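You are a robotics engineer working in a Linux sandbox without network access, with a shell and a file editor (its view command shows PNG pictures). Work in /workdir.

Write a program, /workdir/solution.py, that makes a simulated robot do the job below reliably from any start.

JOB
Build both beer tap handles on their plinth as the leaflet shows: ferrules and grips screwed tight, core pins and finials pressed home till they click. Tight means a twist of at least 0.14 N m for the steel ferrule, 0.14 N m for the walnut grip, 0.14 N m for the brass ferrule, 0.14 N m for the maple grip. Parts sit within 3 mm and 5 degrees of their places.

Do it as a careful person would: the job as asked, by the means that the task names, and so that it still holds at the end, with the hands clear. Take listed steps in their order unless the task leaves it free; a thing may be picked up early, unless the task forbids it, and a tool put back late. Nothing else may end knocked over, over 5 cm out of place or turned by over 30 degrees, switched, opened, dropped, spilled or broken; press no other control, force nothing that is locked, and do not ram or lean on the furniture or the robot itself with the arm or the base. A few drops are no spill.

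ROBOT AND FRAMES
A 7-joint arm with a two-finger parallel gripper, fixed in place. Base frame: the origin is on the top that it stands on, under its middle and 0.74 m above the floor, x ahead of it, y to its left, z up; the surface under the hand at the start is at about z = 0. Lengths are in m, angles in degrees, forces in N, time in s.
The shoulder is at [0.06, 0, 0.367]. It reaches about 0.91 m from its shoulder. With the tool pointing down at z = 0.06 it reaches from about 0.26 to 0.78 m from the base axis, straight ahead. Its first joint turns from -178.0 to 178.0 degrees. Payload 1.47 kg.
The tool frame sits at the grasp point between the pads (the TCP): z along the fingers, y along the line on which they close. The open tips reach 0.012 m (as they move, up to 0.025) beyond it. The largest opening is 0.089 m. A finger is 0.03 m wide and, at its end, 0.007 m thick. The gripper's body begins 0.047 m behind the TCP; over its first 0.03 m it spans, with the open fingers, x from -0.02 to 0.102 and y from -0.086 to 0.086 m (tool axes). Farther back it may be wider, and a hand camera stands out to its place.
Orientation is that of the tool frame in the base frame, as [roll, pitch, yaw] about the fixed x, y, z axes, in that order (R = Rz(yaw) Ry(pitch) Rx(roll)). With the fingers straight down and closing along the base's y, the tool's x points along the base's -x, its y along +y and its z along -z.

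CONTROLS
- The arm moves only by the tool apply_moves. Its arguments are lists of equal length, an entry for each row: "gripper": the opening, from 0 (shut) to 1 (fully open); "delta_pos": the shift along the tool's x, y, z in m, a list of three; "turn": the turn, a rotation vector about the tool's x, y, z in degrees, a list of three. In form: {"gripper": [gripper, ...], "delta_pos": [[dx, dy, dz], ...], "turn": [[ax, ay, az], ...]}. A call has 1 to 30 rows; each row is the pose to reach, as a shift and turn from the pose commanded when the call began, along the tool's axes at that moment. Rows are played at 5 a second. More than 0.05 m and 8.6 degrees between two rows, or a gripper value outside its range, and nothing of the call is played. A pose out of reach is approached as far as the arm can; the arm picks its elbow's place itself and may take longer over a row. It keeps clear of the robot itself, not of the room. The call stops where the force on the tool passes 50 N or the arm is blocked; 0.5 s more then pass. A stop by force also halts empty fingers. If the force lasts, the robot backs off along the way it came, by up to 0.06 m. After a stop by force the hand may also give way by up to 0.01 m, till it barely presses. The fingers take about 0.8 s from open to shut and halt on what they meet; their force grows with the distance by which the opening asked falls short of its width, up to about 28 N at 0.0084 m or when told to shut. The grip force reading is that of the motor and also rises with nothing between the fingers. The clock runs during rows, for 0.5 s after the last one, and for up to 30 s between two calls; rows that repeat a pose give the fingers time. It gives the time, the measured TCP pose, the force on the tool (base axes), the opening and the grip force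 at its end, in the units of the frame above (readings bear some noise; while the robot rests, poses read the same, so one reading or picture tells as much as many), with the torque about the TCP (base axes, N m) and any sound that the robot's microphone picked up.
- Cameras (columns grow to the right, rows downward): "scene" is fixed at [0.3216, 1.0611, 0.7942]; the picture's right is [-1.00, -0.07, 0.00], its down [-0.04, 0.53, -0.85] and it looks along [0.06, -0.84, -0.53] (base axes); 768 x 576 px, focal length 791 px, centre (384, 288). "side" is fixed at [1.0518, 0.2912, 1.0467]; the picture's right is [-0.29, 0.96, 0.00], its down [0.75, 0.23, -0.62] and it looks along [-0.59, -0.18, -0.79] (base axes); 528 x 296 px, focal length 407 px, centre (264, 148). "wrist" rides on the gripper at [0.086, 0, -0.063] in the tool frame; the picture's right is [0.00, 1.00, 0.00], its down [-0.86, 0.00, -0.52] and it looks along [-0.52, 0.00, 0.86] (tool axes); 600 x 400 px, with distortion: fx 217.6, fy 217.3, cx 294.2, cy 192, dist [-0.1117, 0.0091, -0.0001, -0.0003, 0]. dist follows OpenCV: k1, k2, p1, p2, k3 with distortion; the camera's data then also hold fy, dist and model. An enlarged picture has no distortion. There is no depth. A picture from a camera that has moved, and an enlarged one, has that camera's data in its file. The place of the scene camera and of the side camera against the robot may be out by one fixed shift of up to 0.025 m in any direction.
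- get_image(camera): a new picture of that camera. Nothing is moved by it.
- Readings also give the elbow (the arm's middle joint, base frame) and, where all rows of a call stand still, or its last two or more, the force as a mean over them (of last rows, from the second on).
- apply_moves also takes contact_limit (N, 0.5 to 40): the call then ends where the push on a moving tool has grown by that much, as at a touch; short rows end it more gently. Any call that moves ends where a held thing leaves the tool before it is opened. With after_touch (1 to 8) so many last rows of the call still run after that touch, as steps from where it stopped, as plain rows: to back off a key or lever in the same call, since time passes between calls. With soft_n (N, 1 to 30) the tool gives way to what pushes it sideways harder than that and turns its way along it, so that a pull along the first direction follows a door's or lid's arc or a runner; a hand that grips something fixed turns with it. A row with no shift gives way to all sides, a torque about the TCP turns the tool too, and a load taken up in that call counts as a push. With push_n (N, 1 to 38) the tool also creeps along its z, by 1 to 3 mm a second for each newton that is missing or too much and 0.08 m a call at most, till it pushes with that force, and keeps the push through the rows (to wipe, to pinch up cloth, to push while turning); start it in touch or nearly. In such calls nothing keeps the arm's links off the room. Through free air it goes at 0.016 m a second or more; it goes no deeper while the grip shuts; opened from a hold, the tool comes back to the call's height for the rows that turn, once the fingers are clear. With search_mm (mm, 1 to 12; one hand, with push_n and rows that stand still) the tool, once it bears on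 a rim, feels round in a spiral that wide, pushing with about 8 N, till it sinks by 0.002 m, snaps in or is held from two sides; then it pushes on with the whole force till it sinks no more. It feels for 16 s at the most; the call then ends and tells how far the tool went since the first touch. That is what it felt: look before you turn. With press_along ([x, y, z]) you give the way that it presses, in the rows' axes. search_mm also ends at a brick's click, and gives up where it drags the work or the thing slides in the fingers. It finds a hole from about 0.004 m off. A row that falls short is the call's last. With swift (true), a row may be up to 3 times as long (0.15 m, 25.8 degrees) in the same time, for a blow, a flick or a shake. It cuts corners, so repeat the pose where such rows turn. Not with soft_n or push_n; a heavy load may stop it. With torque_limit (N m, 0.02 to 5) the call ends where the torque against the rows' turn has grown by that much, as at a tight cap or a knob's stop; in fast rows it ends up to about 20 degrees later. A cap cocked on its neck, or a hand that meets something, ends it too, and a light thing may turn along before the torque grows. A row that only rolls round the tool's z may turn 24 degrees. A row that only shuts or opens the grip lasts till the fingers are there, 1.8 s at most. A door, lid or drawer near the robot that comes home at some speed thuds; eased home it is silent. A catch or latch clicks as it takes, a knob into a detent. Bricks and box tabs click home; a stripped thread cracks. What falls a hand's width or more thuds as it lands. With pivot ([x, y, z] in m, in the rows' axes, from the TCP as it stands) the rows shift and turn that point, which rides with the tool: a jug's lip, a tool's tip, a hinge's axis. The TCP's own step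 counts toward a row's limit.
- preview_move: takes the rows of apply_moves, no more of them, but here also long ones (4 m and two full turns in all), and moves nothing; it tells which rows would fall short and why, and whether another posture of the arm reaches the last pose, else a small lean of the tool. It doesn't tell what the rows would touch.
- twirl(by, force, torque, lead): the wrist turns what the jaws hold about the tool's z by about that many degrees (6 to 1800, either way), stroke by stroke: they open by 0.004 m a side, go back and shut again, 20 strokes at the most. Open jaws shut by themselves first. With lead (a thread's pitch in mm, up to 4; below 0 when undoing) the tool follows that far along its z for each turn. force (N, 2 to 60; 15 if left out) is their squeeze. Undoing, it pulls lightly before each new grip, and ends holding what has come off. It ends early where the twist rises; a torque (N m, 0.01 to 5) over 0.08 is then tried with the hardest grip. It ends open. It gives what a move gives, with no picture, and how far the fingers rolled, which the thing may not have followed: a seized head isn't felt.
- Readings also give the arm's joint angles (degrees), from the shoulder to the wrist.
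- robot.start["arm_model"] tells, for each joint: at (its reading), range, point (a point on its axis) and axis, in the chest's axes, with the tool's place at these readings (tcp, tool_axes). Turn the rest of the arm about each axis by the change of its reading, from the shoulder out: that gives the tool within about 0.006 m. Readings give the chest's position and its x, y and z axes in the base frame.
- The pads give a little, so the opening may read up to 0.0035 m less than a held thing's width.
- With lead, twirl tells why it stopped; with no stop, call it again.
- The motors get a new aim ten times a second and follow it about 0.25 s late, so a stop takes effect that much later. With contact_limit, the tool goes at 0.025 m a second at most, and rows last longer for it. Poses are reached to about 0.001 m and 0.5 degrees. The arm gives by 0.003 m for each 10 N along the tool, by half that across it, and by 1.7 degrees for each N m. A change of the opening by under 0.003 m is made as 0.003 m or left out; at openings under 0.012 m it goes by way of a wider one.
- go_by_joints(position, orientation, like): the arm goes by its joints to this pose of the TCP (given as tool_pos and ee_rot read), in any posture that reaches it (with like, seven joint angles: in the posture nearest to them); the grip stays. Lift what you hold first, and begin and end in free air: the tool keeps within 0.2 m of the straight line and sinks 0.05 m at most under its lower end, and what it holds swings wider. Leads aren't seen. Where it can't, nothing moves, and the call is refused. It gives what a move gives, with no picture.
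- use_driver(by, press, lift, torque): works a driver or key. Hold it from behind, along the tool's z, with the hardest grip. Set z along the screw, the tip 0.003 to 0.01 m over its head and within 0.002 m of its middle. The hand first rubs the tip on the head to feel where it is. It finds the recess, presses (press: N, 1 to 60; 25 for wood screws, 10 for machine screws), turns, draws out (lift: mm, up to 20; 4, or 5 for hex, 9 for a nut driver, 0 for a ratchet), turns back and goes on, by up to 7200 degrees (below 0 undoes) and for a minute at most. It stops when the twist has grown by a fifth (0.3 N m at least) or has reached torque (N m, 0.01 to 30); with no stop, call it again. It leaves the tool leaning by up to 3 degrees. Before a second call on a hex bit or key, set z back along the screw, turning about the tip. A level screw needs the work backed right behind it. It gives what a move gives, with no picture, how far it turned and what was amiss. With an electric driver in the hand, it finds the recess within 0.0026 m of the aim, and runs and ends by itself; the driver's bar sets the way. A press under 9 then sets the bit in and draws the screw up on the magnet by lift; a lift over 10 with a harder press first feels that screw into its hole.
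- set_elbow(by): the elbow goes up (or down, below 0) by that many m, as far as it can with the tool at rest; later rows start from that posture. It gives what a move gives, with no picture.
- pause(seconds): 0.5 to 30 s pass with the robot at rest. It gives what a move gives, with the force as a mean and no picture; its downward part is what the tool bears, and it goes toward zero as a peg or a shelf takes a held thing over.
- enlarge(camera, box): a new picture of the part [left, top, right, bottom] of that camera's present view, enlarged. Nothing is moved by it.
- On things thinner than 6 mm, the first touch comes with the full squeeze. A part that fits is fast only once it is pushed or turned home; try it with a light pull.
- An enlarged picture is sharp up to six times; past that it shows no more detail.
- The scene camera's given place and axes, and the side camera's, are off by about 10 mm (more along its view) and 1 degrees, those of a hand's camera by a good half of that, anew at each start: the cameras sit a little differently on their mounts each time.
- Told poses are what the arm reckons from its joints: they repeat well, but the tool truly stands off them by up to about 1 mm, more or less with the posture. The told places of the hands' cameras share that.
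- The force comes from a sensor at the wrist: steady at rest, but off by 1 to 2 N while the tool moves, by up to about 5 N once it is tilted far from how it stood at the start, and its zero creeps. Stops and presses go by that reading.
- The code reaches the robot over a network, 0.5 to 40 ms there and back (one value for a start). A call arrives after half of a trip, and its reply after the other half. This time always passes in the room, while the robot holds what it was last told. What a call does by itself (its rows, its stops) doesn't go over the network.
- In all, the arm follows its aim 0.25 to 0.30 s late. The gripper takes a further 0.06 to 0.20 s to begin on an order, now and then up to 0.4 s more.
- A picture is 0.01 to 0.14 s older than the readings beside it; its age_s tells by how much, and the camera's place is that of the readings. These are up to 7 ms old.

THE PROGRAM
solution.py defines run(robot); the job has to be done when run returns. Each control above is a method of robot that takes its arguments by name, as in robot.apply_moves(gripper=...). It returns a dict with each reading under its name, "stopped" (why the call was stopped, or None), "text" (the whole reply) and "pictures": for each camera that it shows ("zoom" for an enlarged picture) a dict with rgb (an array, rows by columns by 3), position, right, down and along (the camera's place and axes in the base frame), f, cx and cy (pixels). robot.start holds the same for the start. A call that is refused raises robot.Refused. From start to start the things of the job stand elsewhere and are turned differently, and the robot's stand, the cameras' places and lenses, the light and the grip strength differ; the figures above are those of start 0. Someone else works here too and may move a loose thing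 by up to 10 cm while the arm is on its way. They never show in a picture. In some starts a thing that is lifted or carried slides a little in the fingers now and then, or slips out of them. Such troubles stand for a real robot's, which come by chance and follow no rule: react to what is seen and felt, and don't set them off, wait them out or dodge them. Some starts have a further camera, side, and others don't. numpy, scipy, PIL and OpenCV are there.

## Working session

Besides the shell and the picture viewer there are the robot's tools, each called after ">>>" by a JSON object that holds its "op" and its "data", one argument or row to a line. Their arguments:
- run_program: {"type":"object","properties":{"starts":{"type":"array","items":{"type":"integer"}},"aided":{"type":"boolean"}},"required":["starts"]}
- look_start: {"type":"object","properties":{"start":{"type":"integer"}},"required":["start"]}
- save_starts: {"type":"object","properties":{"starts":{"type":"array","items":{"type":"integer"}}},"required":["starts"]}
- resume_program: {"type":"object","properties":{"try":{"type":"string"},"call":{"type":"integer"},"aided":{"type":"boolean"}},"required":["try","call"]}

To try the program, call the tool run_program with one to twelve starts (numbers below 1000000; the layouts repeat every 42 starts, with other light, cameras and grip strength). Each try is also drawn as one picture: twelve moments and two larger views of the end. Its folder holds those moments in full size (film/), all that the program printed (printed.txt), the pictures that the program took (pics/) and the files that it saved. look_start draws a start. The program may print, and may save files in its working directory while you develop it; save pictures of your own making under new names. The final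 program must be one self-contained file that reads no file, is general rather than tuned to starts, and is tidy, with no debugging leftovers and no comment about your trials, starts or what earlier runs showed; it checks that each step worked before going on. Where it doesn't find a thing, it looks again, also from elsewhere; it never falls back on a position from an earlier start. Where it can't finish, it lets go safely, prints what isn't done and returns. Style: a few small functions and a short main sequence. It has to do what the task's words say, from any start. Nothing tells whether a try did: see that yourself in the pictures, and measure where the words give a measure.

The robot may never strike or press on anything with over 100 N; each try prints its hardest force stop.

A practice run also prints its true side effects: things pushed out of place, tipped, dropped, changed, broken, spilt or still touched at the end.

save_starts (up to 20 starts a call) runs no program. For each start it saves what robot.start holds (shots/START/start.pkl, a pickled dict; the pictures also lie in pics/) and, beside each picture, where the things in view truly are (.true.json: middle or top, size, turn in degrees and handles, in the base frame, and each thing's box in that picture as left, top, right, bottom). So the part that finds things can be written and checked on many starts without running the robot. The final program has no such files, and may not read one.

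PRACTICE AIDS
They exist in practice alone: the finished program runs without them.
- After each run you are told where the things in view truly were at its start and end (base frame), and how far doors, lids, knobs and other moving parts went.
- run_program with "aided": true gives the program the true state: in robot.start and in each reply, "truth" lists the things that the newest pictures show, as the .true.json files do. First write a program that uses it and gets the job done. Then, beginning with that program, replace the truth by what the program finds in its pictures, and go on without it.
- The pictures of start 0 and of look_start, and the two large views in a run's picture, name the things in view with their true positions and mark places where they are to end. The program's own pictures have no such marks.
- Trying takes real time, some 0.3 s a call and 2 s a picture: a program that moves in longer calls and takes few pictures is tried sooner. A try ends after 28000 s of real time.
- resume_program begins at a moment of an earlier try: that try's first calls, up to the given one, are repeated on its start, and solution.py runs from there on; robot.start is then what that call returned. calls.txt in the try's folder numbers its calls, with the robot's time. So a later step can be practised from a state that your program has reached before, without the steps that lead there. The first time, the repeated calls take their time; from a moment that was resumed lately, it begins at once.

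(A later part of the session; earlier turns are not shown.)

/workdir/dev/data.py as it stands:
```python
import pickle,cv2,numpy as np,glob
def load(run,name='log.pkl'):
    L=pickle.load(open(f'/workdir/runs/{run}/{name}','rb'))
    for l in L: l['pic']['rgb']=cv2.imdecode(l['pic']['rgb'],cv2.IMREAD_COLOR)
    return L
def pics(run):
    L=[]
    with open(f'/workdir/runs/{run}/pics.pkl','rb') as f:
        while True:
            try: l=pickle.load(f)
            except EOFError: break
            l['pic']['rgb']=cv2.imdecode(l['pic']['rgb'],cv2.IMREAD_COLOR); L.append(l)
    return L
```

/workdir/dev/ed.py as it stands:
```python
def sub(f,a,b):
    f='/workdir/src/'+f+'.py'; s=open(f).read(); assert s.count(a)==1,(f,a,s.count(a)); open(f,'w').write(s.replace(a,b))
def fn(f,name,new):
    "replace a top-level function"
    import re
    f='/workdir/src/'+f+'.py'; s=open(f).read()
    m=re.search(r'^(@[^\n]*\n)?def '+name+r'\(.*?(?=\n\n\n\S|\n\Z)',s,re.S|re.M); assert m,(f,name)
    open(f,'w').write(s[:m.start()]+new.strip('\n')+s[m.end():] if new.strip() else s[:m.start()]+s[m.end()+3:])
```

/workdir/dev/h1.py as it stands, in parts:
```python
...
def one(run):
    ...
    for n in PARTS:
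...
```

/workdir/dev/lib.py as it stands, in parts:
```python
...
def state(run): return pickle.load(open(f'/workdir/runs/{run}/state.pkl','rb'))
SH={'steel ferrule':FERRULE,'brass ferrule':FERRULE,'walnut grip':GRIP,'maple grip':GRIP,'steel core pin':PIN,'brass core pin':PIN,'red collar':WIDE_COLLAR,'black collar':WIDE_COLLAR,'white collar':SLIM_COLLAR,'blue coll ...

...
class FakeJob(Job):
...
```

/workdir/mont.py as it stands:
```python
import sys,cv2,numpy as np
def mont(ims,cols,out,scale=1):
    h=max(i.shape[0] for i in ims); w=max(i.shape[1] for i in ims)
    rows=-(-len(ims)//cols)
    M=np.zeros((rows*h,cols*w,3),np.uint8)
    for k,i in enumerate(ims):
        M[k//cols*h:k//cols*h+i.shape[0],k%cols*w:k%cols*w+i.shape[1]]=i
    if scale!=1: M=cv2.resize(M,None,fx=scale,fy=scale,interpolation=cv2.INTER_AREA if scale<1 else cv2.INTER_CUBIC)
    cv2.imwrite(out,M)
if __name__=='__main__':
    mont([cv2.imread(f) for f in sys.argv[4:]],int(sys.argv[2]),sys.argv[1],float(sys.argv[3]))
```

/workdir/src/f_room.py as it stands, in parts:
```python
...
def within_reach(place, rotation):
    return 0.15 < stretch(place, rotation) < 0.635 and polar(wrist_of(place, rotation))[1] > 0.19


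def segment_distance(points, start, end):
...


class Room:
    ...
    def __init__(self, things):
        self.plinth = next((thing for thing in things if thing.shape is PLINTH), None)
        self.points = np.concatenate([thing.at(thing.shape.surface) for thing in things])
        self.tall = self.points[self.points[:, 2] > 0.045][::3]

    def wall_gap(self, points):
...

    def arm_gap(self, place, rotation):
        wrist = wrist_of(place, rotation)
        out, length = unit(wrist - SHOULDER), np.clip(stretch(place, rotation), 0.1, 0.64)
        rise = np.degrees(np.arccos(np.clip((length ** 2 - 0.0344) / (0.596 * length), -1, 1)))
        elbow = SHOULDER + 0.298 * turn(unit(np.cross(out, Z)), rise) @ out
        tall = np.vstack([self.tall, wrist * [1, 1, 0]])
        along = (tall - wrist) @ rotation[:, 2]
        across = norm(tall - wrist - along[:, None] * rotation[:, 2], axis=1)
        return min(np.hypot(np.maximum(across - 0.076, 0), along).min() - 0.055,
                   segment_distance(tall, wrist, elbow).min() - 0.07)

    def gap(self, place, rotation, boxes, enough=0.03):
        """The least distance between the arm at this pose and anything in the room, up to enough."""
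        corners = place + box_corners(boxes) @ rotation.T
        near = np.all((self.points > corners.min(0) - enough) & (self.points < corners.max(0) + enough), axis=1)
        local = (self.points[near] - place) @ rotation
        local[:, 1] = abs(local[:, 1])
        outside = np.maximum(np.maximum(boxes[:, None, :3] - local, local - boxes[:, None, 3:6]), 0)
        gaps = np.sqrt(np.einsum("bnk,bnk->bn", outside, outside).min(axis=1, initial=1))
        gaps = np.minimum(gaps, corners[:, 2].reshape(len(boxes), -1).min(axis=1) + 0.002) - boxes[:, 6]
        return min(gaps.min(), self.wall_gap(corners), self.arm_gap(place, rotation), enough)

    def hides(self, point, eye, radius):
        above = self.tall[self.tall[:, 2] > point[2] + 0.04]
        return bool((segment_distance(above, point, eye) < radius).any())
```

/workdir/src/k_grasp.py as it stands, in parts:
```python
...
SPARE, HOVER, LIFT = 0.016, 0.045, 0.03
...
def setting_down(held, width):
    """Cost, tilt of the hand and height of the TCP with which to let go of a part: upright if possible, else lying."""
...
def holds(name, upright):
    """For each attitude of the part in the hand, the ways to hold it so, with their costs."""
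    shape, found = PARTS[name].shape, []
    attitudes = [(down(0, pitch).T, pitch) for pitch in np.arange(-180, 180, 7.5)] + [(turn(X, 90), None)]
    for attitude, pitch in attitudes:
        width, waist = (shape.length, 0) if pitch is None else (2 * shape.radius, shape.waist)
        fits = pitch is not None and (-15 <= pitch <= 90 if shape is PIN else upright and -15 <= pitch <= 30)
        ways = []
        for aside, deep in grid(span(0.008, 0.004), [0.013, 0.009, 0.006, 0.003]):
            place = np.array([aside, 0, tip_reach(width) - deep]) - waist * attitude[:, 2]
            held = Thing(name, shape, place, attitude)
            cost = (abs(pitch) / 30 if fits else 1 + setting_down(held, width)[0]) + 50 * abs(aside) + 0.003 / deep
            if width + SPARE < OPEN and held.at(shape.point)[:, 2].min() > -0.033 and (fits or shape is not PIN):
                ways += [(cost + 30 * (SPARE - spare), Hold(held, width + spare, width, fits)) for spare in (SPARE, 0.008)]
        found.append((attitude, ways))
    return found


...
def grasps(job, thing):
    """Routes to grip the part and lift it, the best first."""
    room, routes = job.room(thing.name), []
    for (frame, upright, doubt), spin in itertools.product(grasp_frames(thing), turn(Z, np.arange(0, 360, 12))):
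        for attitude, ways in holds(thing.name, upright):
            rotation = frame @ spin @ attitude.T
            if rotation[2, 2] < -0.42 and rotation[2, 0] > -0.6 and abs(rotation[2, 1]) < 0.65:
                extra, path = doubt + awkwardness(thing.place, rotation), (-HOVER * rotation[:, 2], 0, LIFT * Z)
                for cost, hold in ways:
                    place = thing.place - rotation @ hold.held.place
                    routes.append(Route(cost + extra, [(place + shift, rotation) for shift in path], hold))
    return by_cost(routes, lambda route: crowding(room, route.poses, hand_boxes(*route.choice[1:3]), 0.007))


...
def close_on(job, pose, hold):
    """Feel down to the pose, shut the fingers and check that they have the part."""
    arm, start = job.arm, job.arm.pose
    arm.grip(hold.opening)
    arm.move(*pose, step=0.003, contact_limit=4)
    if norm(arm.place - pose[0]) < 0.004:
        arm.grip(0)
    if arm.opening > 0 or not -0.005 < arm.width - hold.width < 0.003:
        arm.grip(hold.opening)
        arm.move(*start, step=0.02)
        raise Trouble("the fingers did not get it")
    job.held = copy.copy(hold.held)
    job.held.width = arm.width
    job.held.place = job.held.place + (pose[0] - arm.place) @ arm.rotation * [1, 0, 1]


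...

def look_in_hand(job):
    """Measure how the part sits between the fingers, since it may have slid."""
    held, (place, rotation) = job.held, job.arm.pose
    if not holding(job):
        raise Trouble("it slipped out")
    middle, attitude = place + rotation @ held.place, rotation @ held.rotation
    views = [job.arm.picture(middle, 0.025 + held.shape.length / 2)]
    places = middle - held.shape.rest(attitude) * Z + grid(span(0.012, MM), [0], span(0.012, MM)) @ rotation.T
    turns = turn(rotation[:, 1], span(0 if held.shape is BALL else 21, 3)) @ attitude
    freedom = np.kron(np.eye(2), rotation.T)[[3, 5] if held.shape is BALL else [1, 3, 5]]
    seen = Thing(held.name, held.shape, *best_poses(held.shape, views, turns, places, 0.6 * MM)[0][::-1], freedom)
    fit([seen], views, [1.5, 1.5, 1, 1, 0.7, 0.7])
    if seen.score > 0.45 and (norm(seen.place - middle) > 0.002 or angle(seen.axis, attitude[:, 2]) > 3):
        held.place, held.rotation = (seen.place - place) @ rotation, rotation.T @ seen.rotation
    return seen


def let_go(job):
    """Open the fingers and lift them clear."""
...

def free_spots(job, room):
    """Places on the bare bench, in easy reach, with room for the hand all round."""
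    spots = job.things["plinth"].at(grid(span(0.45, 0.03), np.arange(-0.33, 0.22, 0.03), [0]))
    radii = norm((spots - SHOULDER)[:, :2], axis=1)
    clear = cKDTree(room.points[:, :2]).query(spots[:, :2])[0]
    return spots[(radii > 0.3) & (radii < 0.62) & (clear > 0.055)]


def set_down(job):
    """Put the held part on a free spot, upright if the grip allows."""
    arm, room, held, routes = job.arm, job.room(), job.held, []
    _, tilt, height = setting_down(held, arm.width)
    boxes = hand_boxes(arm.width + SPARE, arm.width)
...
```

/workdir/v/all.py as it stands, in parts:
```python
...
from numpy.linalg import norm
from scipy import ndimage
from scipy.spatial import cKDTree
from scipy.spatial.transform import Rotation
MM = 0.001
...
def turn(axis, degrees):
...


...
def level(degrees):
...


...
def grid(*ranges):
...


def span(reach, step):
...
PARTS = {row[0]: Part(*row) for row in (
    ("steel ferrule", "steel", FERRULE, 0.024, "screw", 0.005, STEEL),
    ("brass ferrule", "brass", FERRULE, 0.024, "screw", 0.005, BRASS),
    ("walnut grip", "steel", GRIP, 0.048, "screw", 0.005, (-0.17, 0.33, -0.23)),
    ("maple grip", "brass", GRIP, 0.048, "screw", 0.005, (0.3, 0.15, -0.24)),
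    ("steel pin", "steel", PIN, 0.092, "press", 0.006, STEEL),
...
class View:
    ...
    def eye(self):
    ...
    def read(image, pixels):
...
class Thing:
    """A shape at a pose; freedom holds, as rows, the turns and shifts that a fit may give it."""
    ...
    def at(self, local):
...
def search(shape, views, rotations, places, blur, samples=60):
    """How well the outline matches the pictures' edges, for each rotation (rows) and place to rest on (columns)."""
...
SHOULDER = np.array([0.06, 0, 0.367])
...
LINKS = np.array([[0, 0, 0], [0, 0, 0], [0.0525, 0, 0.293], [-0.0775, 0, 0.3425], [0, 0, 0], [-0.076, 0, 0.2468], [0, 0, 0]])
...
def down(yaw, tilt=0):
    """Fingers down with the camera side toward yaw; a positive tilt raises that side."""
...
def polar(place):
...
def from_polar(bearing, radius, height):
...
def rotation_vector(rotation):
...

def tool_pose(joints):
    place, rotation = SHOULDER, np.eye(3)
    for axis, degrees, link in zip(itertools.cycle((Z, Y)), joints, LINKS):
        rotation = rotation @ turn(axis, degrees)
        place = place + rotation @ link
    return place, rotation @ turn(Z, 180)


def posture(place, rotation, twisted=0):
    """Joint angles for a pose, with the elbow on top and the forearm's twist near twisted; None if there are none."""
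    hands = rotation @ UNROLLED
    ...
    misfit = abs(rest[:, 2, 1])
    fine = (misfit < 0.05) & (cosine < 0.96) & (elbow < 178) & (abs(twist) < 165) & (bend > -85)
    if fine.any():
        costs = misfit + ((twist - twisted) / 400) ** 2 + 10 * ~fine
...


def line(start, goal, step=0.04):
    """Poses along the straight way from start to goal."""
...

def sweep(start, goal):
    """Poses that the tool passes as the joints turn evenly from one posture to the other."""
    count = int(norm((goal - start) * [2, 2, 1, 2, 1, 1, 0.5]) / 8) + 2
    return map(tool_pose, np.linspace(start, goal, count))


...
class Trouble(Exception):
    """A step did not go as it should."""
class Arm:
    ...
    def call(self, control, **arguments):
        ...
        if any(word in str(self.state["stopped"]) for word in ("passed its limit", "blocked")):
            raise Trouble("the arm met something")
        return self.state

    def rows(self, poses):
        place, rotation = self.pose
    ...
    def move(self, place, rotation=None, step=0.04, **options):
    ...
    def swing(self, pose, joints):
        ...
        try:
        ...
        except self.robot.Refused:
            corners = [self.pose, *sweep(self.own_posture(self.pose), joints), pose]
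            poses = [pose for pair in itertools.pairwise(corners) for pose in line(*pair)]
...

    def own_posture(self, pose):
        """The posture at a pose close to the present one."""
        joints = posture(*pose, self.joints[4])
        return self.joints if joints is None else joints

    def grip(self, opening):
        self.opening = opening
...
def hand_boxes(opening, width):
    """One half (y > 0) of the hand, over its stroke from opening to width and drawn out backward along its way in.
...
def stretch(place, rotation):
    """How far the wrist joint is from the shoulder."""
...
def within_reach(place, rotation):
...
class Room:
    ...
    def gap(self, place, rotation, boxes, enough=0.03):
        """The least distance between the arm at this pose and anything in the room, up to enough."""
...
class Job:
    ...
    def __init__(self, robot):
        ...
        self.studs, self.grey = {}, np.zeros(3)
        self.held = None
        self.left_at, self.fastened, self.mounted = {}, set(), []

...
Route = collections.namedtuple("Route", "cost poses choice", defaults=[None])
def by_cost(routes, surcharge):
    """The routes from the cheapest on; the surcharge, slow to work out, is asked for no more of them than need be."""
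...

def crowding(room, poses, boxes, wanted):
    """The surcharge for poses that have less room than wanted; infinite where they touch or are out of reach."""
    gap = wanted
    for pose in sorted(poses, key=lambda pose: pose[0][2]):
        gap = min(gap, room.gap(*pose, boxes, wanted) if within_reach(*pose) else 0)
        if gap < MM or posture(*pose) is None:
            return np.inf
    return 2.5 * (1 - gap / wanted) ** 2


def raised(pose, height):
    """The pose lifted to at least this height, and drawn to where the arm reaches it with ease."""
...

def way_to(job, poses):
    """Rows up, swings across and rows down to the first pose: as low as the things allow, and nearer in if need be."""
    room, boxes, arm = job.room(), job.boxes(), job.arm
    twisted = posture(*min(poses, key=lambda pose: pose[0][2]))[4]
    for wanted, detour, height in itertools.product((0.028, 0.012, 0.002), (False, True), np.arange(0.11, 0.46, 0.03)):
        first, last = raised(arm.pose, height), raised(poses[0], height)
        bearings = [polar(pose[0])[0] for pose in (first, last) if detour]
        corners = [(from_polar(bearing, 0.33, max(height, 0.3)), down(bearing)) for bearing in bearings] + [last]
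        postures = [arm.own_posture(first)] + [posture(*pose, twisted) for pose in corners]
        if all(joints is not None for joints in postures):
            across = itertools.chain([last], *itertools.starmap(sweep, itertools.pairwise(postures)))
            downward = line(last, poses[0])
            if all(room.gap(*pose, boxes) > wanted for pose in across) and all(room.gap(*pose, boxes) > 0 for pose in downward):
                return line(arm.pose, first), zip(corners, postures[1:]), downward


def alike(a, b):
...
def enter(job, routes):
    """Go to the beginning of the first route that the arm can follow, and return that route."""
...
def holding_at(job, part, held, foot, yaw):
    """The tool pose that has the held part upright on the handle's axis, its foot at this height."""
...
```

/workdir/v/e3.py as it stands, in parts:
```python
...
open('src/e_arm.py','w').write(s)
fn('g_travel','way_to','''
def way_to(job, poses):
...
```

View /workdir/v/a.png

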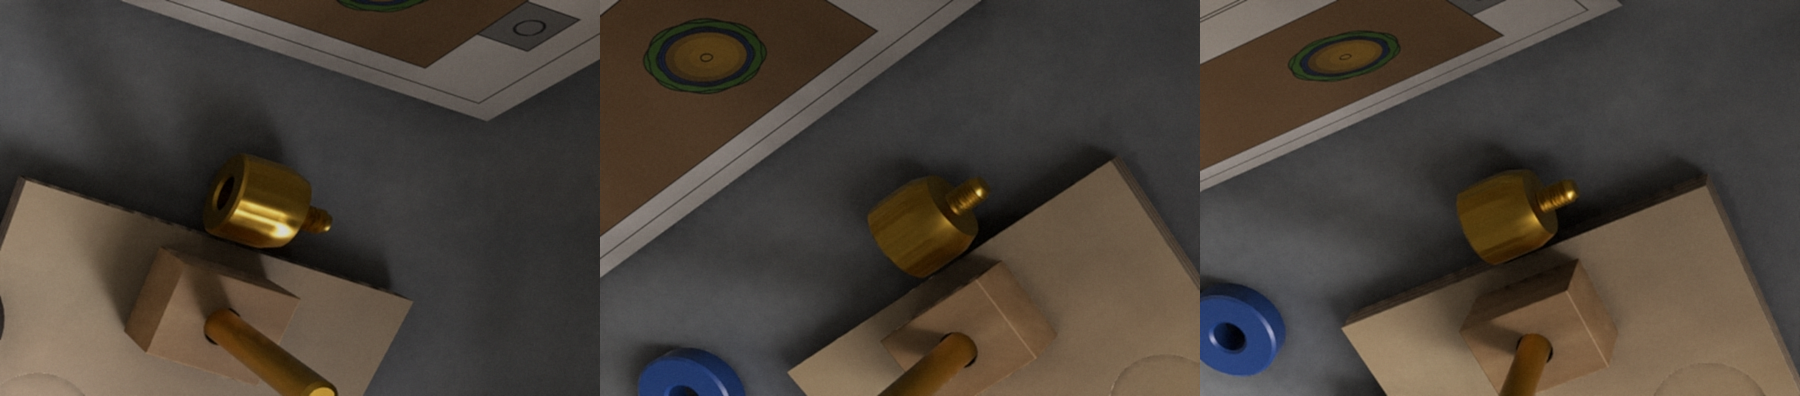

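```bash
cd /workdir && python3 - <<'E'
import sys; sys.path.insert(0,'dev')
from lib import *
L=pics('022_start6'); l=L[-1]
job=FakeJob(l['things']); job.studs=l['studs']; job.mounted=l['mounted']
part=PARTS['brass ferrule']; held=Thing(part.name,part.shape,np.array([0,0,.011]),down(0).T)
room=job.room(part.name,'plinth'); boxes=hand_boxes(.042,.026); b=polar(job.studs['brass']); print(b)
for roll in span(165,30):
    o=[]
    for f in (.053,.029):
        p=holding_at(job,part,held,f,b[0]+roll); o.append((within_reach(*p),round(stretch(*p),3),round(room.gap(*p,boxes),4),posture(*p)))
    print(roll,o)
E
sed -n '1,5p' runs/022_start6/log.txt | cut -c1-250; python3 -c "
import pickle
s=pickle.load(open('shots/6/start.pkl','rb')); print(s['arm_model'])"
```

```text
(np.float64(-35.76530910155044), np.float64(0.21647232154831295))
-180 [(np.False_, np.float64(0.146), np.float64(0.0254), array([ -44.0756,   -3.4511,   -0.    ,  177.9166,  -24.21  ,    5.0464, -164.    ])), (np.True_, np.float64(0.154), np.float64(0.0014), array([ -42.109 ,    6.7517,   -0.    ,  176.7517,  -18.3117,   -3.3258, -168.    ]))]
-150 [(np.False_, np.float64(0.146), np.float64(0.0254), array([-27.455 ,  -3.4511,   0.    , 177.9166,  24.21  ,   5.0464, 134.    ])), (np.True_, np.float64(0.154), np.float64(0.0014), array([-35.7653,   6.5749,   0.    , 177.2023,  -0.    ,  -3.7773, 150.    ]))]
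-120 [(np.False_, np.float64(0.146), np.float64(0.0274), array([-27.455 ,  -3.4511,   0.    , 177.9166,  24.21  ,   5.0464, 104.    ])), (np.True_, np.float64(0.154), np.float64(0.0082), array([-35.7653,   6.5749,   0.    , 177.2023,  -0.    ,  -3.7773, 120.    ]))]
-90 [(np.False_, np.float64(0.146), 0.03, array([-27.455 ,  -3.4511,   0.    , 177.9166,  24.21  ,   5.0464,  74.    ])), (np.True_, np.float64(0.154), 0.03, array([-35.7653,   6.5749,   0.    , 177.2023,  -0.    ,  -3.7773,  90.    ]))]
-60 [(np.False_, np.float64(0.146), 0.03, array([-27.455 ,  -3.4511,   0.    , 177.9166,  24.21  ,   5.0464,  44.    ])), (np.True_, np.float64(0.154), 0.03, array([-35.7653,   6.5749,   0.    , 177.2023,  -0.    ,  -3.7773,  60.    ]))]
-30 [(np.False_, np.float64(0.146), 0.03, array([-44.0756,  -3.4511,   0.    , 177.9166, -24.21  ,   5.0464,  46.    ])), (np.True_, np.float64(0.154), np.float64(0.0286), array([-35.7653,   6.5749,   0.    , 177.2023,   0.    ,  -3.7773,  30.    ]))]
0 [(np.False_, np.float64(0.146), 0.03, array([-27.455 ,  -3.4511,  -0.    , 177.9166,  24.21  ,   5.0464, -16.    ])), (np.True_, np.float64(0.154), 0.03, array([-35.7653,   6.5749,   0.    , 177.2023,  -0.    ,  -3.7773,   0.    ]))]
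30 [(np.False_, np.float64(0.146), 0.03, array([-27.455 ,  -3.4511,  -0.    , 177.9166,  24.21  ,   5.0464, -46.    ])), (np.True_, np.float64(0.154), 0.03, array([-35.7653,   6.5749,  -0.    , 177.2023,   0.    ,  -3.7773, -30.    ]))]
60 [(np.False_, np.float64(0.146), 0.03, array([-27.455 ,  -3.4511,  -0.    , 177.9166,  24.21  ,   5.0464, -76.    ])), (np.True_, np.float64(0.154), 0.03, array([-35.7653,   6.5749,  -0.    , 177.2023,  -0.    ,  -3.7773, -60.    ]))]
90 [(np.False_, np.float64(0.146), 0.03, array([-44.0756,  -3.4511,  -0.    , 177.9166, -24.21  ,   5.0464, -74.    ])), (np.True_, np.float64(0.154), 0.03, array([-35.7653,   6.5749,  -0.    , 177.2023,  -0.    ,  -3.7773, -90.    ]))]
120 [(np.False_, np.float64(0.146), 0.03, array([ -27.455 ,   -3.4511,   -0.    ,  177.9166,   24.21  ,    5.0464, -136.    ])), (np.True_, np.float64(0.154), 0.03, array([ -35.7653,    6.5749,   -0.    ,  177.2023,    0.    ,   -3.7773, -120.    ]))]
150 [(np.False_, np.float64(0.146), 0.03, array([ -44.0756,   -3.4511,   -0.    ,  177.9166,  -24.21  ,    5.0464, -134.    ])), (np.True_, np.float64(0.154), np.float64(0.0249), array([ -35.7653,    6.5749,   -0.    ,  177.2023,   -0.    ,   -3.7773, -150.    ]))]
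180 [(np.False_, np.float64(0.146), np.float64(0.0254), array([ -44.0756,   -3.4511,   -0.    ,  177.9166,  -24.21  ,    5.0464, -164.    ])), (np.True_, np.float64(0.154), np.float64(0.0014), array([ -42.109 ,    6.7517,   -0.    ,  176.7517,  -18.3117,   -3.3258, -168.    ]))]
1 find_plinth mv4  t 1.4 [0.373, 0.1184, 0.4] [179.9, 0.1, 179.9] F [-0.2, -0.2, -0.2] Tz 0.01 q [65, -36, -34, 131, -19, 80, -140] w 0.0888 | 
2 find_plinth go_by_joints  t 4.9 [0.3438, -0.2373, 0.5003] [-180.0, -8.9, -40.1] F [-0.2, -0.1, -0.3] Tz 0.01 q [-39, -27, -1, 116, 0, 82, 1] w 0.0888 | 
3 enlarge find_plinth
4 enlarge find_plinth
5 find_plinth/look go_by_joints  t 9.4 [0.3013, -0.2024, 0.364] [179.9, 4.8, -39.9] F [0.3, -0.1, -0.1] Tz 0.01 q [-40, -28, 0, 136, 0, 76, 0] w 0.0888 | 
{'at': [65.66, -30.48, -42.63, 147.52, -23.79, 58.21, -139.59], 'range': [[-175.0, 175.0], [-116.0, 118.0], [-175.0, 175.0], [-3.0, 181.0], [-175.0, 175.0], [-95.0, 178.0], [-175.0, 175.0]], 'point': [[0.06, 0.0, 0.0], [0.06, 0.0, 0.0], [-0.0013, -0.1354, 0.2526], [0.0449, -0.1197, 0.2721], [0.3156, 0.069, 0.152], [0.3156, 0.069, 0.152], [0.3735, 0.1182, 0.055]], 'axis': [[0.0, 0.0, 1.0], [-0.9111, 0.4122, 0.0], [-0.2091, -0.4621, 0.8619], [-0.4297, 0.8351, 0.3435], [0.6481, 0.5501, -0.5267], [-0.6469, 0.7626, 0.0006], [-0.0003, 0.0005, -1.0]], 'slides': [False, False, False, False, False, False, False], 'tcp': [0.3734, 0.1183, -0.0948], 'tool_axes': [[-1.0, 0.0018, 0.0003], [0.0018, 1.0, 0.0005], [-0.0003, 0.0005, -1.0]]}
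```

```bash
cd /workdir && cat dev/truth.py; python3 - <<'E'
import json,glob,numpy as np
def tr(s):
    d={}
    for f in glob.glob(f'shots/{s}/pics/*.true.json'):
        t=json.load(open(f))
        for x in (t if isinstance(t,list) else t['things']): d[x['name']]=x
    return d
print(list(tr(0)))
for s in range(42):
    d=tr(s); r=d.get('barrel handle rack'); 
    print(s,len(d),r and (r['centre'][:2],r['yaw']),[(k,d[k]['centre'][:2],d[k]['yaw']) for k in d if 'plinth' in k or ('rack' in k and 'barrel' not in k)])
E
```

```text
import json,glob,numpy as np
def T(i):
    d={}
    for f in glob.glob(f'/workdir/shots/{i%42}/pics/*.true.json')+glob.glob(f'/workdir/shots/{i%42+42}/pics/*.true.json'):
        for t in json.load(open(f))['things']: d[t['name']]=t
    return d
['red collar', 'white collar', 'wooden barrel', 'black collar', 'blue collar', 'wooden hop cone', 'steel ferrule', 'walnut grip', 'steel core pin', 'steel finial', 'brass ferrule', 'maple grip', 'brass core pin', 'brass finial', 'barrel handle rack']
0 15 ([0.504, 0.057], -140.0) []
1 15 ([0.535, 0.108], -135.0) []
2 16 None [('hop handle rack', [0.275, 0.067], -88.0)]
3 16 ([0.5, 0.073], -135.0) []
4 16 ([0.5, 0.073], -135.0) []
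5 16 None [('hop handle rack', [0.125, -0.26], -131.0)]
6 15 ([0.411, 0.122], -134.0) []
7 16 ([0.225, 0.432], -109.0) []
8 15 ([0.5, 0.073], -135.0) []
9 16 ([0.535, 0.108], -135.0) []
10 14 None []
11 16 ([0.5, 0.073], -135.0) []
12 15 ([0.245, -0.141], -136.0) []
13 16 None [('hop handle rack', [0.154, -0.233], -149.0)]
14 15 None [('hop handle rack', [0.62, 0.153], -8.0)]
15 16 None [('hop handle rack', [0.307, -0.081], -87.0)]
16 16 ([0.205, 0.322], 6.0) [('hop handle rack', [0.659, 0.24], -6.0)]
17 16 ([0.303, -0.16], -80.0) []
18 16 ([0.516, 0.124], -122.0) []
19 16 None [('hop handle rack', [0.324, 0.039], -93.0)]
20 16 None [('hop handle rack', [0.322, 0.068], -95.0)]
21 16 ([0.317, -0.1], -92.0) []
22 16 ([0.28, -0.072], -95.0) []
23 16 ([0.259, 0.405], -98.0) []
24 15 ([0.246, 0.524], -91.0) []
25 16 ([0.505, -0.302], 180.0) []
26 16 None [('hop handle rack', [0.252, -0.175], -135.0)]
27 15 None [('hop handle rack', [0.636, 0.217], -4.0)]
28 16 None [('hop handle rack', [-0.043, -0.326], -152.0)]
29 16 None [('hop handle rack', [0.212, -0.213], -122.0)]
30 16 None [('hop handle rack', [0.645, 0.302], 0.0)]
31 16 ([0.437, -0.001], -134.0) []
32 16 ([0.369, 0.09], -44.0) [('hop handle rack', [0.636, -0.239], -42.0)]
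33 16 ([0.429, 0.002], -135.0) []
34 14 ([0.325, 0.393], -89.0) []
35 15 ([0.404, 0.102], -137.0) []
36 15 None [('hop handle rack', [0.639, 0.12], -1.0)]
37 16 None [('hop handle rack', [0.215, -0.206], -133.0)]
38 16 ([0.535, 0.108], -135.0) []
39 16 ([0.288, -0.205], -86.0) []
40 16 ([0.429, 0.002], -135.0) []
41 15 ([0.302, 0.505], -90.0) []
```

```bash
cd /workdir && python3 - <<'E'
import re,glob,collections
for f in sorted(glob.glob('runs/022_start*/log.txt')):
    c=collections.Counter(); ex={}
    for l in open(f):
        m=re.search(r'^(\d+) (\S+) (\S+) .* q \[(.*?)\]',l)
        if m:
            q=eval(m[4])
            if abs(q[2])>15: k=(m[2].split('/')[-1],m[3][:2]); c[k]+=1; ex[k]=q
    print(f[5:16],{k:(c[k],ex[k]) for k in c})
E
grep -c REFUSED runs/022_start*/events.txt; grep REFUSED runs/022_start0/events.txt | cut -c1-220 | awk '{$1="";print}' | sort | uniq -c | sort -rn | head; grep -n "^24[6-9] \|^25[0-3] " runs/022_start9/log.txt | cut -c1-230;  grep "^17[5-9] " runs/022_start15/log.txt | cut -c1-230; grep "^17[6-9] \|^18[0-3] " runs/022_start0/log.txt | cut -c1-230
```

```text
022_start0/ {('find_plinth', 'mv'): (1, (85, -47, -52, 125, -35, 89, -135)), ('look', 'mv'): (6, (-48, -41, -16, 152, -10, 73, 10)), ('look', 'go'): (1, (7, 2, -19, 109, 1, 62, 0)), ('screw', 'tw'): (2, (8, 16, -23, 161, 54, 8, 87)), ('let_go', 'mv'): (6, (27, -9, -61, 166, -24, 20, 143)), ('set_down', 'mv'): (5, (-88, 24, -16, 149, -64, -62, 12))}
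022_start1/ {('find_plinth', 'mv'): (1, (89, -32, -57, 119, -27, 82, -139)), ('look', 'mv'): (3, (24, 43, 18, 93, -13, 69, 8)), ('set_down', 'mv'): (10, (-110, 29, 19, 154, -57, -32, -54)), ('let_go', 'mv'): (4, (43, 10, -43, 152, 18, 22, 116)), ('screw', 'tw'): (1, (29, 23, -24, 148, 41, 15, 98))}
022_start13 {('look', 'go'): (1, (7, 2, -18, 109, 1, 62, 0)), ('look', 'mv'): (3, (-41, 71, 44, 150, -42, -37, -60)), ('set_down', 'mv'): (7, (-40, 87, 36, 139, -49, -36, -65)), ('screw', 'tw'): (2, (8, 16, -21, 161, 53, 7, 77)), ('let_go', 'mv'): (6, (30, -10, -64, 166, -27, 20, 136))}
022_start15 {('find_plinth', 'mv'): (1, (79, -41, -60, 118, -34, 86, -151)), ('look', 'go'): (4, (54, 0, -17, 113, 0, 57, 0)), ('set_down', 'mv'): (6, (63, 44, 25, 104, -20, 60, 14)), ('look', 'mv'): (2, (2, -51, -29, 140, -21, 90, 26)), ('let_go', 'mv'): (6, (61, 37, 28, 105, -17, 66, 12)), ('take', 'go'): (2, (47, -1, 21, 148, -20, 62, -21)), ('take', 'mv'): (2, (3, 10, -22, 147, 9, 24, 35)), ('close_on', 'mv'): (1, (-1, 15, -18, 147, 15, 20, 30)), ('screw', 'tw'): (2, (0, -5, 30, 168, 8, 16, 155))}
022_start6/ {('find_plinth', 'mv'): (1, (65, -36, -34, 131, -19, 80, -140)), ('look', 'mv'): (6, (-26, -48, -23, 141, -16, 86, 19)), ('screw', 'tw'): (1, (22, 14, -18, 164, 62, 5, 86)), ('let_go', 'mv'): (2, (102, 32, -97, 167, 64, 36, 88)), ('set_down', 'mv'): (2, (1, 20, 22, 155, -66, -55, 3))}
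022_start9/ {('find_plinth', 'mv'): (1, (83, -39, -62, 117, -34, 85, -149)), ('look', 'mv'): (9, (-24, -57, -42, 148, -32, 86, 34)), ('screw', 'tw'): (3, (16, 8, -18, 152, 7, 22, 154)), ('let_go', 'mv'): (6, (-124, 56, 27, 147, -54, -53, -32)), ('close_on', 'mv'): (2, (17, 23, -29, 160, -75, -6, 149)), ('set_down', 'mv'): (4, (-122, 69, 23, 139, -55, -55, -38))}
runs/022_start0/events.txt:12
runs/022_start1/events.txt:32
runs/022_start13/events.txt:9
runs/022_start15/events.txt:22
runs/022_start6/events.txt:13
runs/022_start9/events.txt:30
      5  seen_on_handle/look go_by_joints REFUSED it found no way there; nothing moved
      3  set_down go_by_joints REFUSED it found no way there; nothing moved
      2  inspect/look go_by_joints REFUSED it found no way there; nothing moved
      1  survey_views/look go_by_joints REFUSED it found no way there; nothing moved
      1  find_plinth/look go_by_joints REFUSED it found no way there; nothing moved
262:246 take/close_on mv1  t 349.6 [0.339, 0.306, 0.0297] [179.7, -0.3, 48.0] F [-0.2, -0.2, 0.3] Tz 0.0 q [48, 30, 0, 138, 0, 12, 0] w 0.0258 | 
263:247 take mv6  t 351.0 [0.3385, 0.3059, 0.0693] [-179.8, 0.0, 48.0] F [-0.3, 0.0, -0.6] Tz 0.0 q [47, 22, 0, 140, 0, 18, -1] w 0.0075 | stopped in row 5: the held thing left the tool
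265:248 seat mv2  t 352.1 [0.3381, 0.3058, 0.1103] [-179.8, 0.1, 48.0] F [-0.4, 0.0, -1.4] Tz 0.0 q [47, 15, 1, 141, 0, 24, 0] w 0.0075 | 
266:249 seat go_by_joints  t 353.9 [0.4152, -0.018, 0.11] [179.8, -0.2, -2.7] F [-0.1, 0.1, -0.5] Tz -0.01 q [-2, 7, -1, 153, 0, 20, 0] w 0.0075 | 
267:251 seat mv1  t 354.7 [0.4157, -0.0175, 0.0839] [179.9, 0.3, -3.3] F [-1.3, -1.9, 2.6] Tz -0.01 q [-2, 13, -1, 152, 0, 16, 0] w 0.0075 | 
270:252 let_go mv1  t 355.9 [0.4156, -0.0176, 0.0825] [-179.6, 0.3, -3.3] F [-0.6, -0.4, 0.2] Tz 0.0 q [-3, 13, 0, 152, 2, 15, -1] w 0.0235 | 
271:253 let_go mv4  t 357.2 [0.4154, -0.0175, 0.1424] [-179.6, 0.2, -3.3] F [-0.3, 0.0, 0.0] Tz -0.01 q [-2, 1, 0, 152, 1, 27, 0] w 0.0235 | 
175 seat mv1  t 263.9 [0.1576, 0.5338, 0.1098] [-180.0, 0.2, 83.9] F [0.5, -0.5, -0.5] Tz -0.01 q [78, 32, 2, 111, -2, 37, -3] w 0.0252 | 
176 seat go_by_joints  t 265.6 [0.3068, 0.2783, 0.113] [-179.5, -0.1, 48.9] F [1.1, -0.7, 0.1] Tz -0.03 q [47, 9, 2, 149, 0, 22, -1] w 0.0 | stopped: the held thing left the tool
177 seat go_by_joints  t 267.0 [0.3074, 0.2311, 0.1102] [-179.9, 0.1, 13.3] F [0.6, -0.4, 0.3] Tz 0.0 q [47, 5, -4, 156, 1, 19, 29] w 0.0 | 
179 seat mv1  t 267.8 [0.3069, 0.2314, 0.0826] [180.0, 0.1, 12.7] F [0.7, -0.4, 0.4] Tz 0.0 q [42, 11, 1, 156, 0, 14, 31] w 0.0 | 
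176 take mv6  t 303.5 [0.4579, 0.2725, 0.1055] [179.9, 14.6, 60.5] F [0.0, -0.2, -0.7] Tz 0.01 q [35, 32, 2, 112, -9, 51, -17] w 0.0255 | 
177 set_down mv2  t 306.5 [0.4583, 0.2728, 0.1693] [-180.0, 14.6, 60.5] F [0.4, -0.1, -0.8] Tz 0.0 q [34, 24, 3, 111, -8, 59, -18] w 0.0255 | 
178 set_down go_by_joints  t 309.7 [0.4569, 0.2476, 0.1698] [-179.8, -65.0, 0.9] F [0.1, 0.2, -0.6] Tz -0.01 q [59, 41, 0, 145, 56, -68, 5] w 0.0255 | 
180 set_down mv4  t 311.2 [0.4582, 0.2469, 0.0473] [-180.0, -65.0, 0.9] F [0.0, 0.2, -0.4] Tz 0.0 q [59, 67, -1, 130, 52, -74, 15] w 0.0255 | 
181 set_down mv11 {'contact_limit': 3} t 314.4 [0.4568, 0.2472, 0.0286] [-179.9, -65.0, 0.9] F [0.2, 0.1, 1.1] Tz 0.02 q [59, 70, -1, 127, 52, -74, 16] w 0.0255 | stopped in row 11: contact
182 set_down/let_go mv1  t 315.4 [0.4568, 0.2472, 0.0285] [-179.9, -65.0, 0.9] F [0.1, 0.0, 0.6] Tz 0.01 q [59, 70, -1, 127, 52, -74, 16] w 0.0411 | 
183 set_down/let_go mv4  t 316.8 [0.4563, 0.2471, 0.0885] [-179.9, -64.9, 0.8] F [0.1, 0.2, 0.0] Tz -0.01 q [59, 58, -1, 136, 53, -73, 13] w 0.0411 | 
```

```bash
cd /workdir && cp -r src src_old3 && python3 - <<'E'
import sys; sys.path.insert(0,'dev')
from ed import *
sub('a_head','from scipy import ndimage\n','from scipy import ndimage, optimize\n')
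fn('e_arm','tool_pose','''
def skeleton(joints):
    """The elbow, the wrist joint and the tool's pose in this posture."""
    places, rotation = [SHOULDER], np.eye(3)
    for axis, degrees, link in zip(itertools.cycle((Z, Y)), joints, LINKS):
        rotation = rotation @ turn(axis, degrees)
        places.append(places[-1] + rotation @ link)
    return places[3], places[4], (places[-1], rotation @ turn(Z, 180))


def tool_pose(joints):
    return skeleton(joints)[2]


def posture_after(joints, pose):
    """The posture that the arm comes to as it goes by rows to a pose nearby."""
    def miss(change):
        place, rotation = tool_pose(joints + change)
        return np.r_[(place - pose[0]) / MM, 5 * rotation_vector(rotation.T @ pose[1]), 0.05 * change]

    return joints + optimize.least_squares(miss, 0 * joints, method="lm", xtol=1e-3).x
''')
sub('e_arm','''    fine = (misfit < 0.05) & (cosine < 0.96) & (elbow < 178) & (abs(twist) < 165) & (bend > -85)
''','''    fine = (misfit < 0.05) & (cosine < 0.96) & (elbow < 179) & (abs(twist) < 165) & (bend > -85)
    fine &= wrist[:, 2] + SHOULDER[2] > 0.11
''')
sub('e_arm','''    """Joint angles for a pose, with the elbow on top and the forearm's twist near twisted; None if there are none."""''',
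'''    """Joint angles for a pose, or None: the elbow on top, the wrist off the bench, the forearm's twist near twisted."""''')
fn('e_arm','sweep','''
def sweep(start, goal):
    """The postures that are passed as the joints turn evenly from one to the other."""
    return np.linspace(start, goal, int(norm((goal - start) * [2, 2, 1, 2, 1, 1, 0.5]) / 8) + 2)
''')
sub('e_arm','''            corners = [self.pose, *sweep(self.own_posture(self.pose), joints), pose]''','''            corners = [self.pose, *map(tool_pose, sweep(self.joints, joints)[1:-1]), pose]''')
sub('e_arm','''    def own_posture(self, pose):
        """The posture at a pose close to the present one."""
        joints = posture(*pose, self.joints[4])
        return self.joints if joints is None else joints

''','')
sub('e_arm','''            raise Trouble("the arm met something")
''','''            raise Trouble("the arm met something")
        if "left the tool" in str(self.state["stopped"]):
            raise Trouble("it slipped")
''')
sub('f_room','0.15 < stretch(place, rotation) < 0.635','0.135 < stretch(place, rotation) < 0.635')
sub('f_room','''        self.tall = self.points[self.points[:, 2] > 0.045][::3]
''','''        self.sparse = self.points[self.points[:, 2] > 0.015][::4]
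''')
s=open('src/f_room.py').read()
a=s.index('    def arm_gap('); b=s.index('    def gap(')
s=s[:a]+'''    def arm_gap(self, joints):
        elbow, wrist, _ = skeleton(joints)
        return min(segment_distance(self.sparse, wrist, elbow).min(), self.wall_gap(wrist[None])) - 0.07

'''+s[b:]
s=s.replace('''    def gap(self, place, rotation, boxes, enough=0.03):
        """The least distance between the arm at this pose and anything in the room, up to enough."""''','''    def gap(self, place, rotation, boxes, enough=0.03):
        """The least distance between the hand at this pose and anything in the room, up to enough."""''')
s=s.replace('''        return min(gaps.min(), self.wall_gap(corners), self.arm_gap(place, rotation), enough)
''','''        return min(gaps.min(), self.wall_gap(corners), enough)

    def passes(self, postures, boxes, wanted):
        return all(min(self.gap(*tool_pose(joints), boxes), self.arm_gap(joints)) > wanted for joints in postures)
''')
s=s.replace("above = self.tall[self.tall[:, 2] > point[2] + 0.04]","above = self.sparse[self.sparse[:, 2] > point[2] + 0.04]")
open('src/f_room.py','w').write(s)
fn('g_travel','crowding','''
def crowding(room, poses, boxes, wanted):
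    """The surcharge for poses that have less room than wanted; infinite where they touch or are out of reach."""
    gap = wanted
    for pose in sorted(poses, key=lambda pose: pose[0][2]):
        gap = min(gap, room.gap(*pose, boxes, wanted) if within_reach(*pose) else 0)
        if gap < MM or (joints := posture(*pose)) is None or room.arm_gap(joints) < 0.01:
            return np.inf
    return 2.5 * (1 - gap / wanted) ** 2
''')
fn('g_travel','way_to','''
def way_to(job, poses):
    """Rows up, swings across and rows down to the first pose: as low as the things allow, and nearer in if need be."""
    room, boxes, arm = job.room(), job.boxes(), job.arm
    twisted = posture(*min(poses, key=lambda pose: pose[0][2]))[4]
    for wanted, detour, height in itertools.product((0.028, 0.012, 0.002), (False, True), np.arange(0.11, 0.46, 0.03)):
        first, last = raised(arm.pose, height), raised(poses[0], height)
        bearings = [polar(pose[0])[0] for pose in (first, last) if detour]
        corners = [(from_polar(bearing, 0.33, max(height, 0.3)), down(bearing)) for bearing in bearings] + [last]
        postures, downward = [posture(*pose, twisted) for pose in corners], line(last, poses[0])
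        if all(joints is not None for joints in postures) and room.passes(postures, boxes, wanted):
            legs = itertools.pairwise([posture_after(arm.joints, first)] + postures)
            if (all(room.passes(sweep(*leg), boxes, wanted) for leg in legs)
                    and all(room.gap(*pose, boxes) > 0 for pose in downward)):
                return line(arm.pose, first), zip(corners, postures), downward
''')
# grasping
sub('k_grasp','fits = pitch is not None and (-15 <= pitch <= 90 if','fits = pitch is not None and (-15 <= pitch <= 83 if')
fn('k_grasp','holding','')
fn('k_grasp','look_in_hand','')
sub('k_grasp','''    job.held.width = arm.width
''','')
fn('k_grasp','free_spots','''
def free_spots(job, room):
    """Places on the bare bench with their costs: best in easy reach, far from things and walls."""
    spots = job.things["plinth"].at(grid(span(0.45, 0.03), np.arange(-0.3, 0.22, 0.03), [0]))
    radii = norm((spots - SHOULDER)[:, :2], axis=1)
    clear = cKDTree(room.points[:, :2]).query(spots[:, :2])[0]
    walls = np.array([room.wall_gap(spot[None]) for spot in spots])
    costs = 3 * abs(radii - 0.45) - 10 * np.minimum(clear, 0.13) - 10 * np.minimum(walls, 0.28)
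    costs += norm(spots - job.arm.place, axis=1) + job.chance.uniform(0, 0.3, len(spots))
    good = (radii > 0.3) & (radii < 0.62) & (clear > 0.055)
    return zip(spots[good], costs[good])
''')
fn('k_grasp','set_down','''
def set_down(job, rocking=0):
    """Put the held part on a free spot, upright if the grip allows; rocking tilts the hand by that much more."""
    arm, room, held, routes = job.arm, job.room(), job.held, []
    _, tilt, height = setting_down(held, arm.width)
    boxes = hand_boxes(arm.width + SPARE, arm.width)
    for (spot, cost), roll in itertools.product(free_spots(job, room), span(120, 30)):
        rotation = down(polar(spot)[0] + roll, tilt + rocking)
        place = spot - rotation @ held.place * [1, 1, 0] + height * Z
        cost += ((abs(roll) - abs(tilt)) / 120) ** 2 - (rotation @ held.axis) @ level(polar(spot)[0])
        routes.append(Route(cost, [(place + 0.035 * Z, rotation), (place, rotation)]))
    route = enter(job, by_cost(routes, lambda route: crowding(room, route.poses, boxes, 0.02)))
    arm.move(route.poses[1][0] - MM * Z, step=0.002, contact_limit=3)
    let_go(job)
''')
sub('g_travel','''        self.held = None
''','''        self.held, self.chance = None, np.random.default_rng(0)
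''')
E
grep -n "def take" -A 16 src/k_grasp.py
```

```text
100:def take(job, name):
101-    """Pick the part up; returns whether it is held so that it can be fitted."""
102-    arm, doubted = job.arm, []
103-    while len(doubted) < 3:
104-        thing = find(job, name)
105-        arm.opening = 2 * thing.shape.radius + SPARE
106-        _, (hover, grasp, lifted), hold = enter(job, grasps(job, thing))
107-        job.left_at[name] = job.things.pop(name).place
108-        if still_there(job, thing) or any(norm(thing.place - place) < 0.003 for place in doubted):
109-            close_on(job, grasp, hold)
110-            arm.follow(line(arm.pose, lifted, 0.01) + line(lifted, (hover[0] + LIFT * Z, hover[1]), 0.025))
111-            return hold.fits
112-        doubted.append(thing.place)
113-    raise Trouble("it is not where it was seen")
114-
115-
116-def let_go(job):
```

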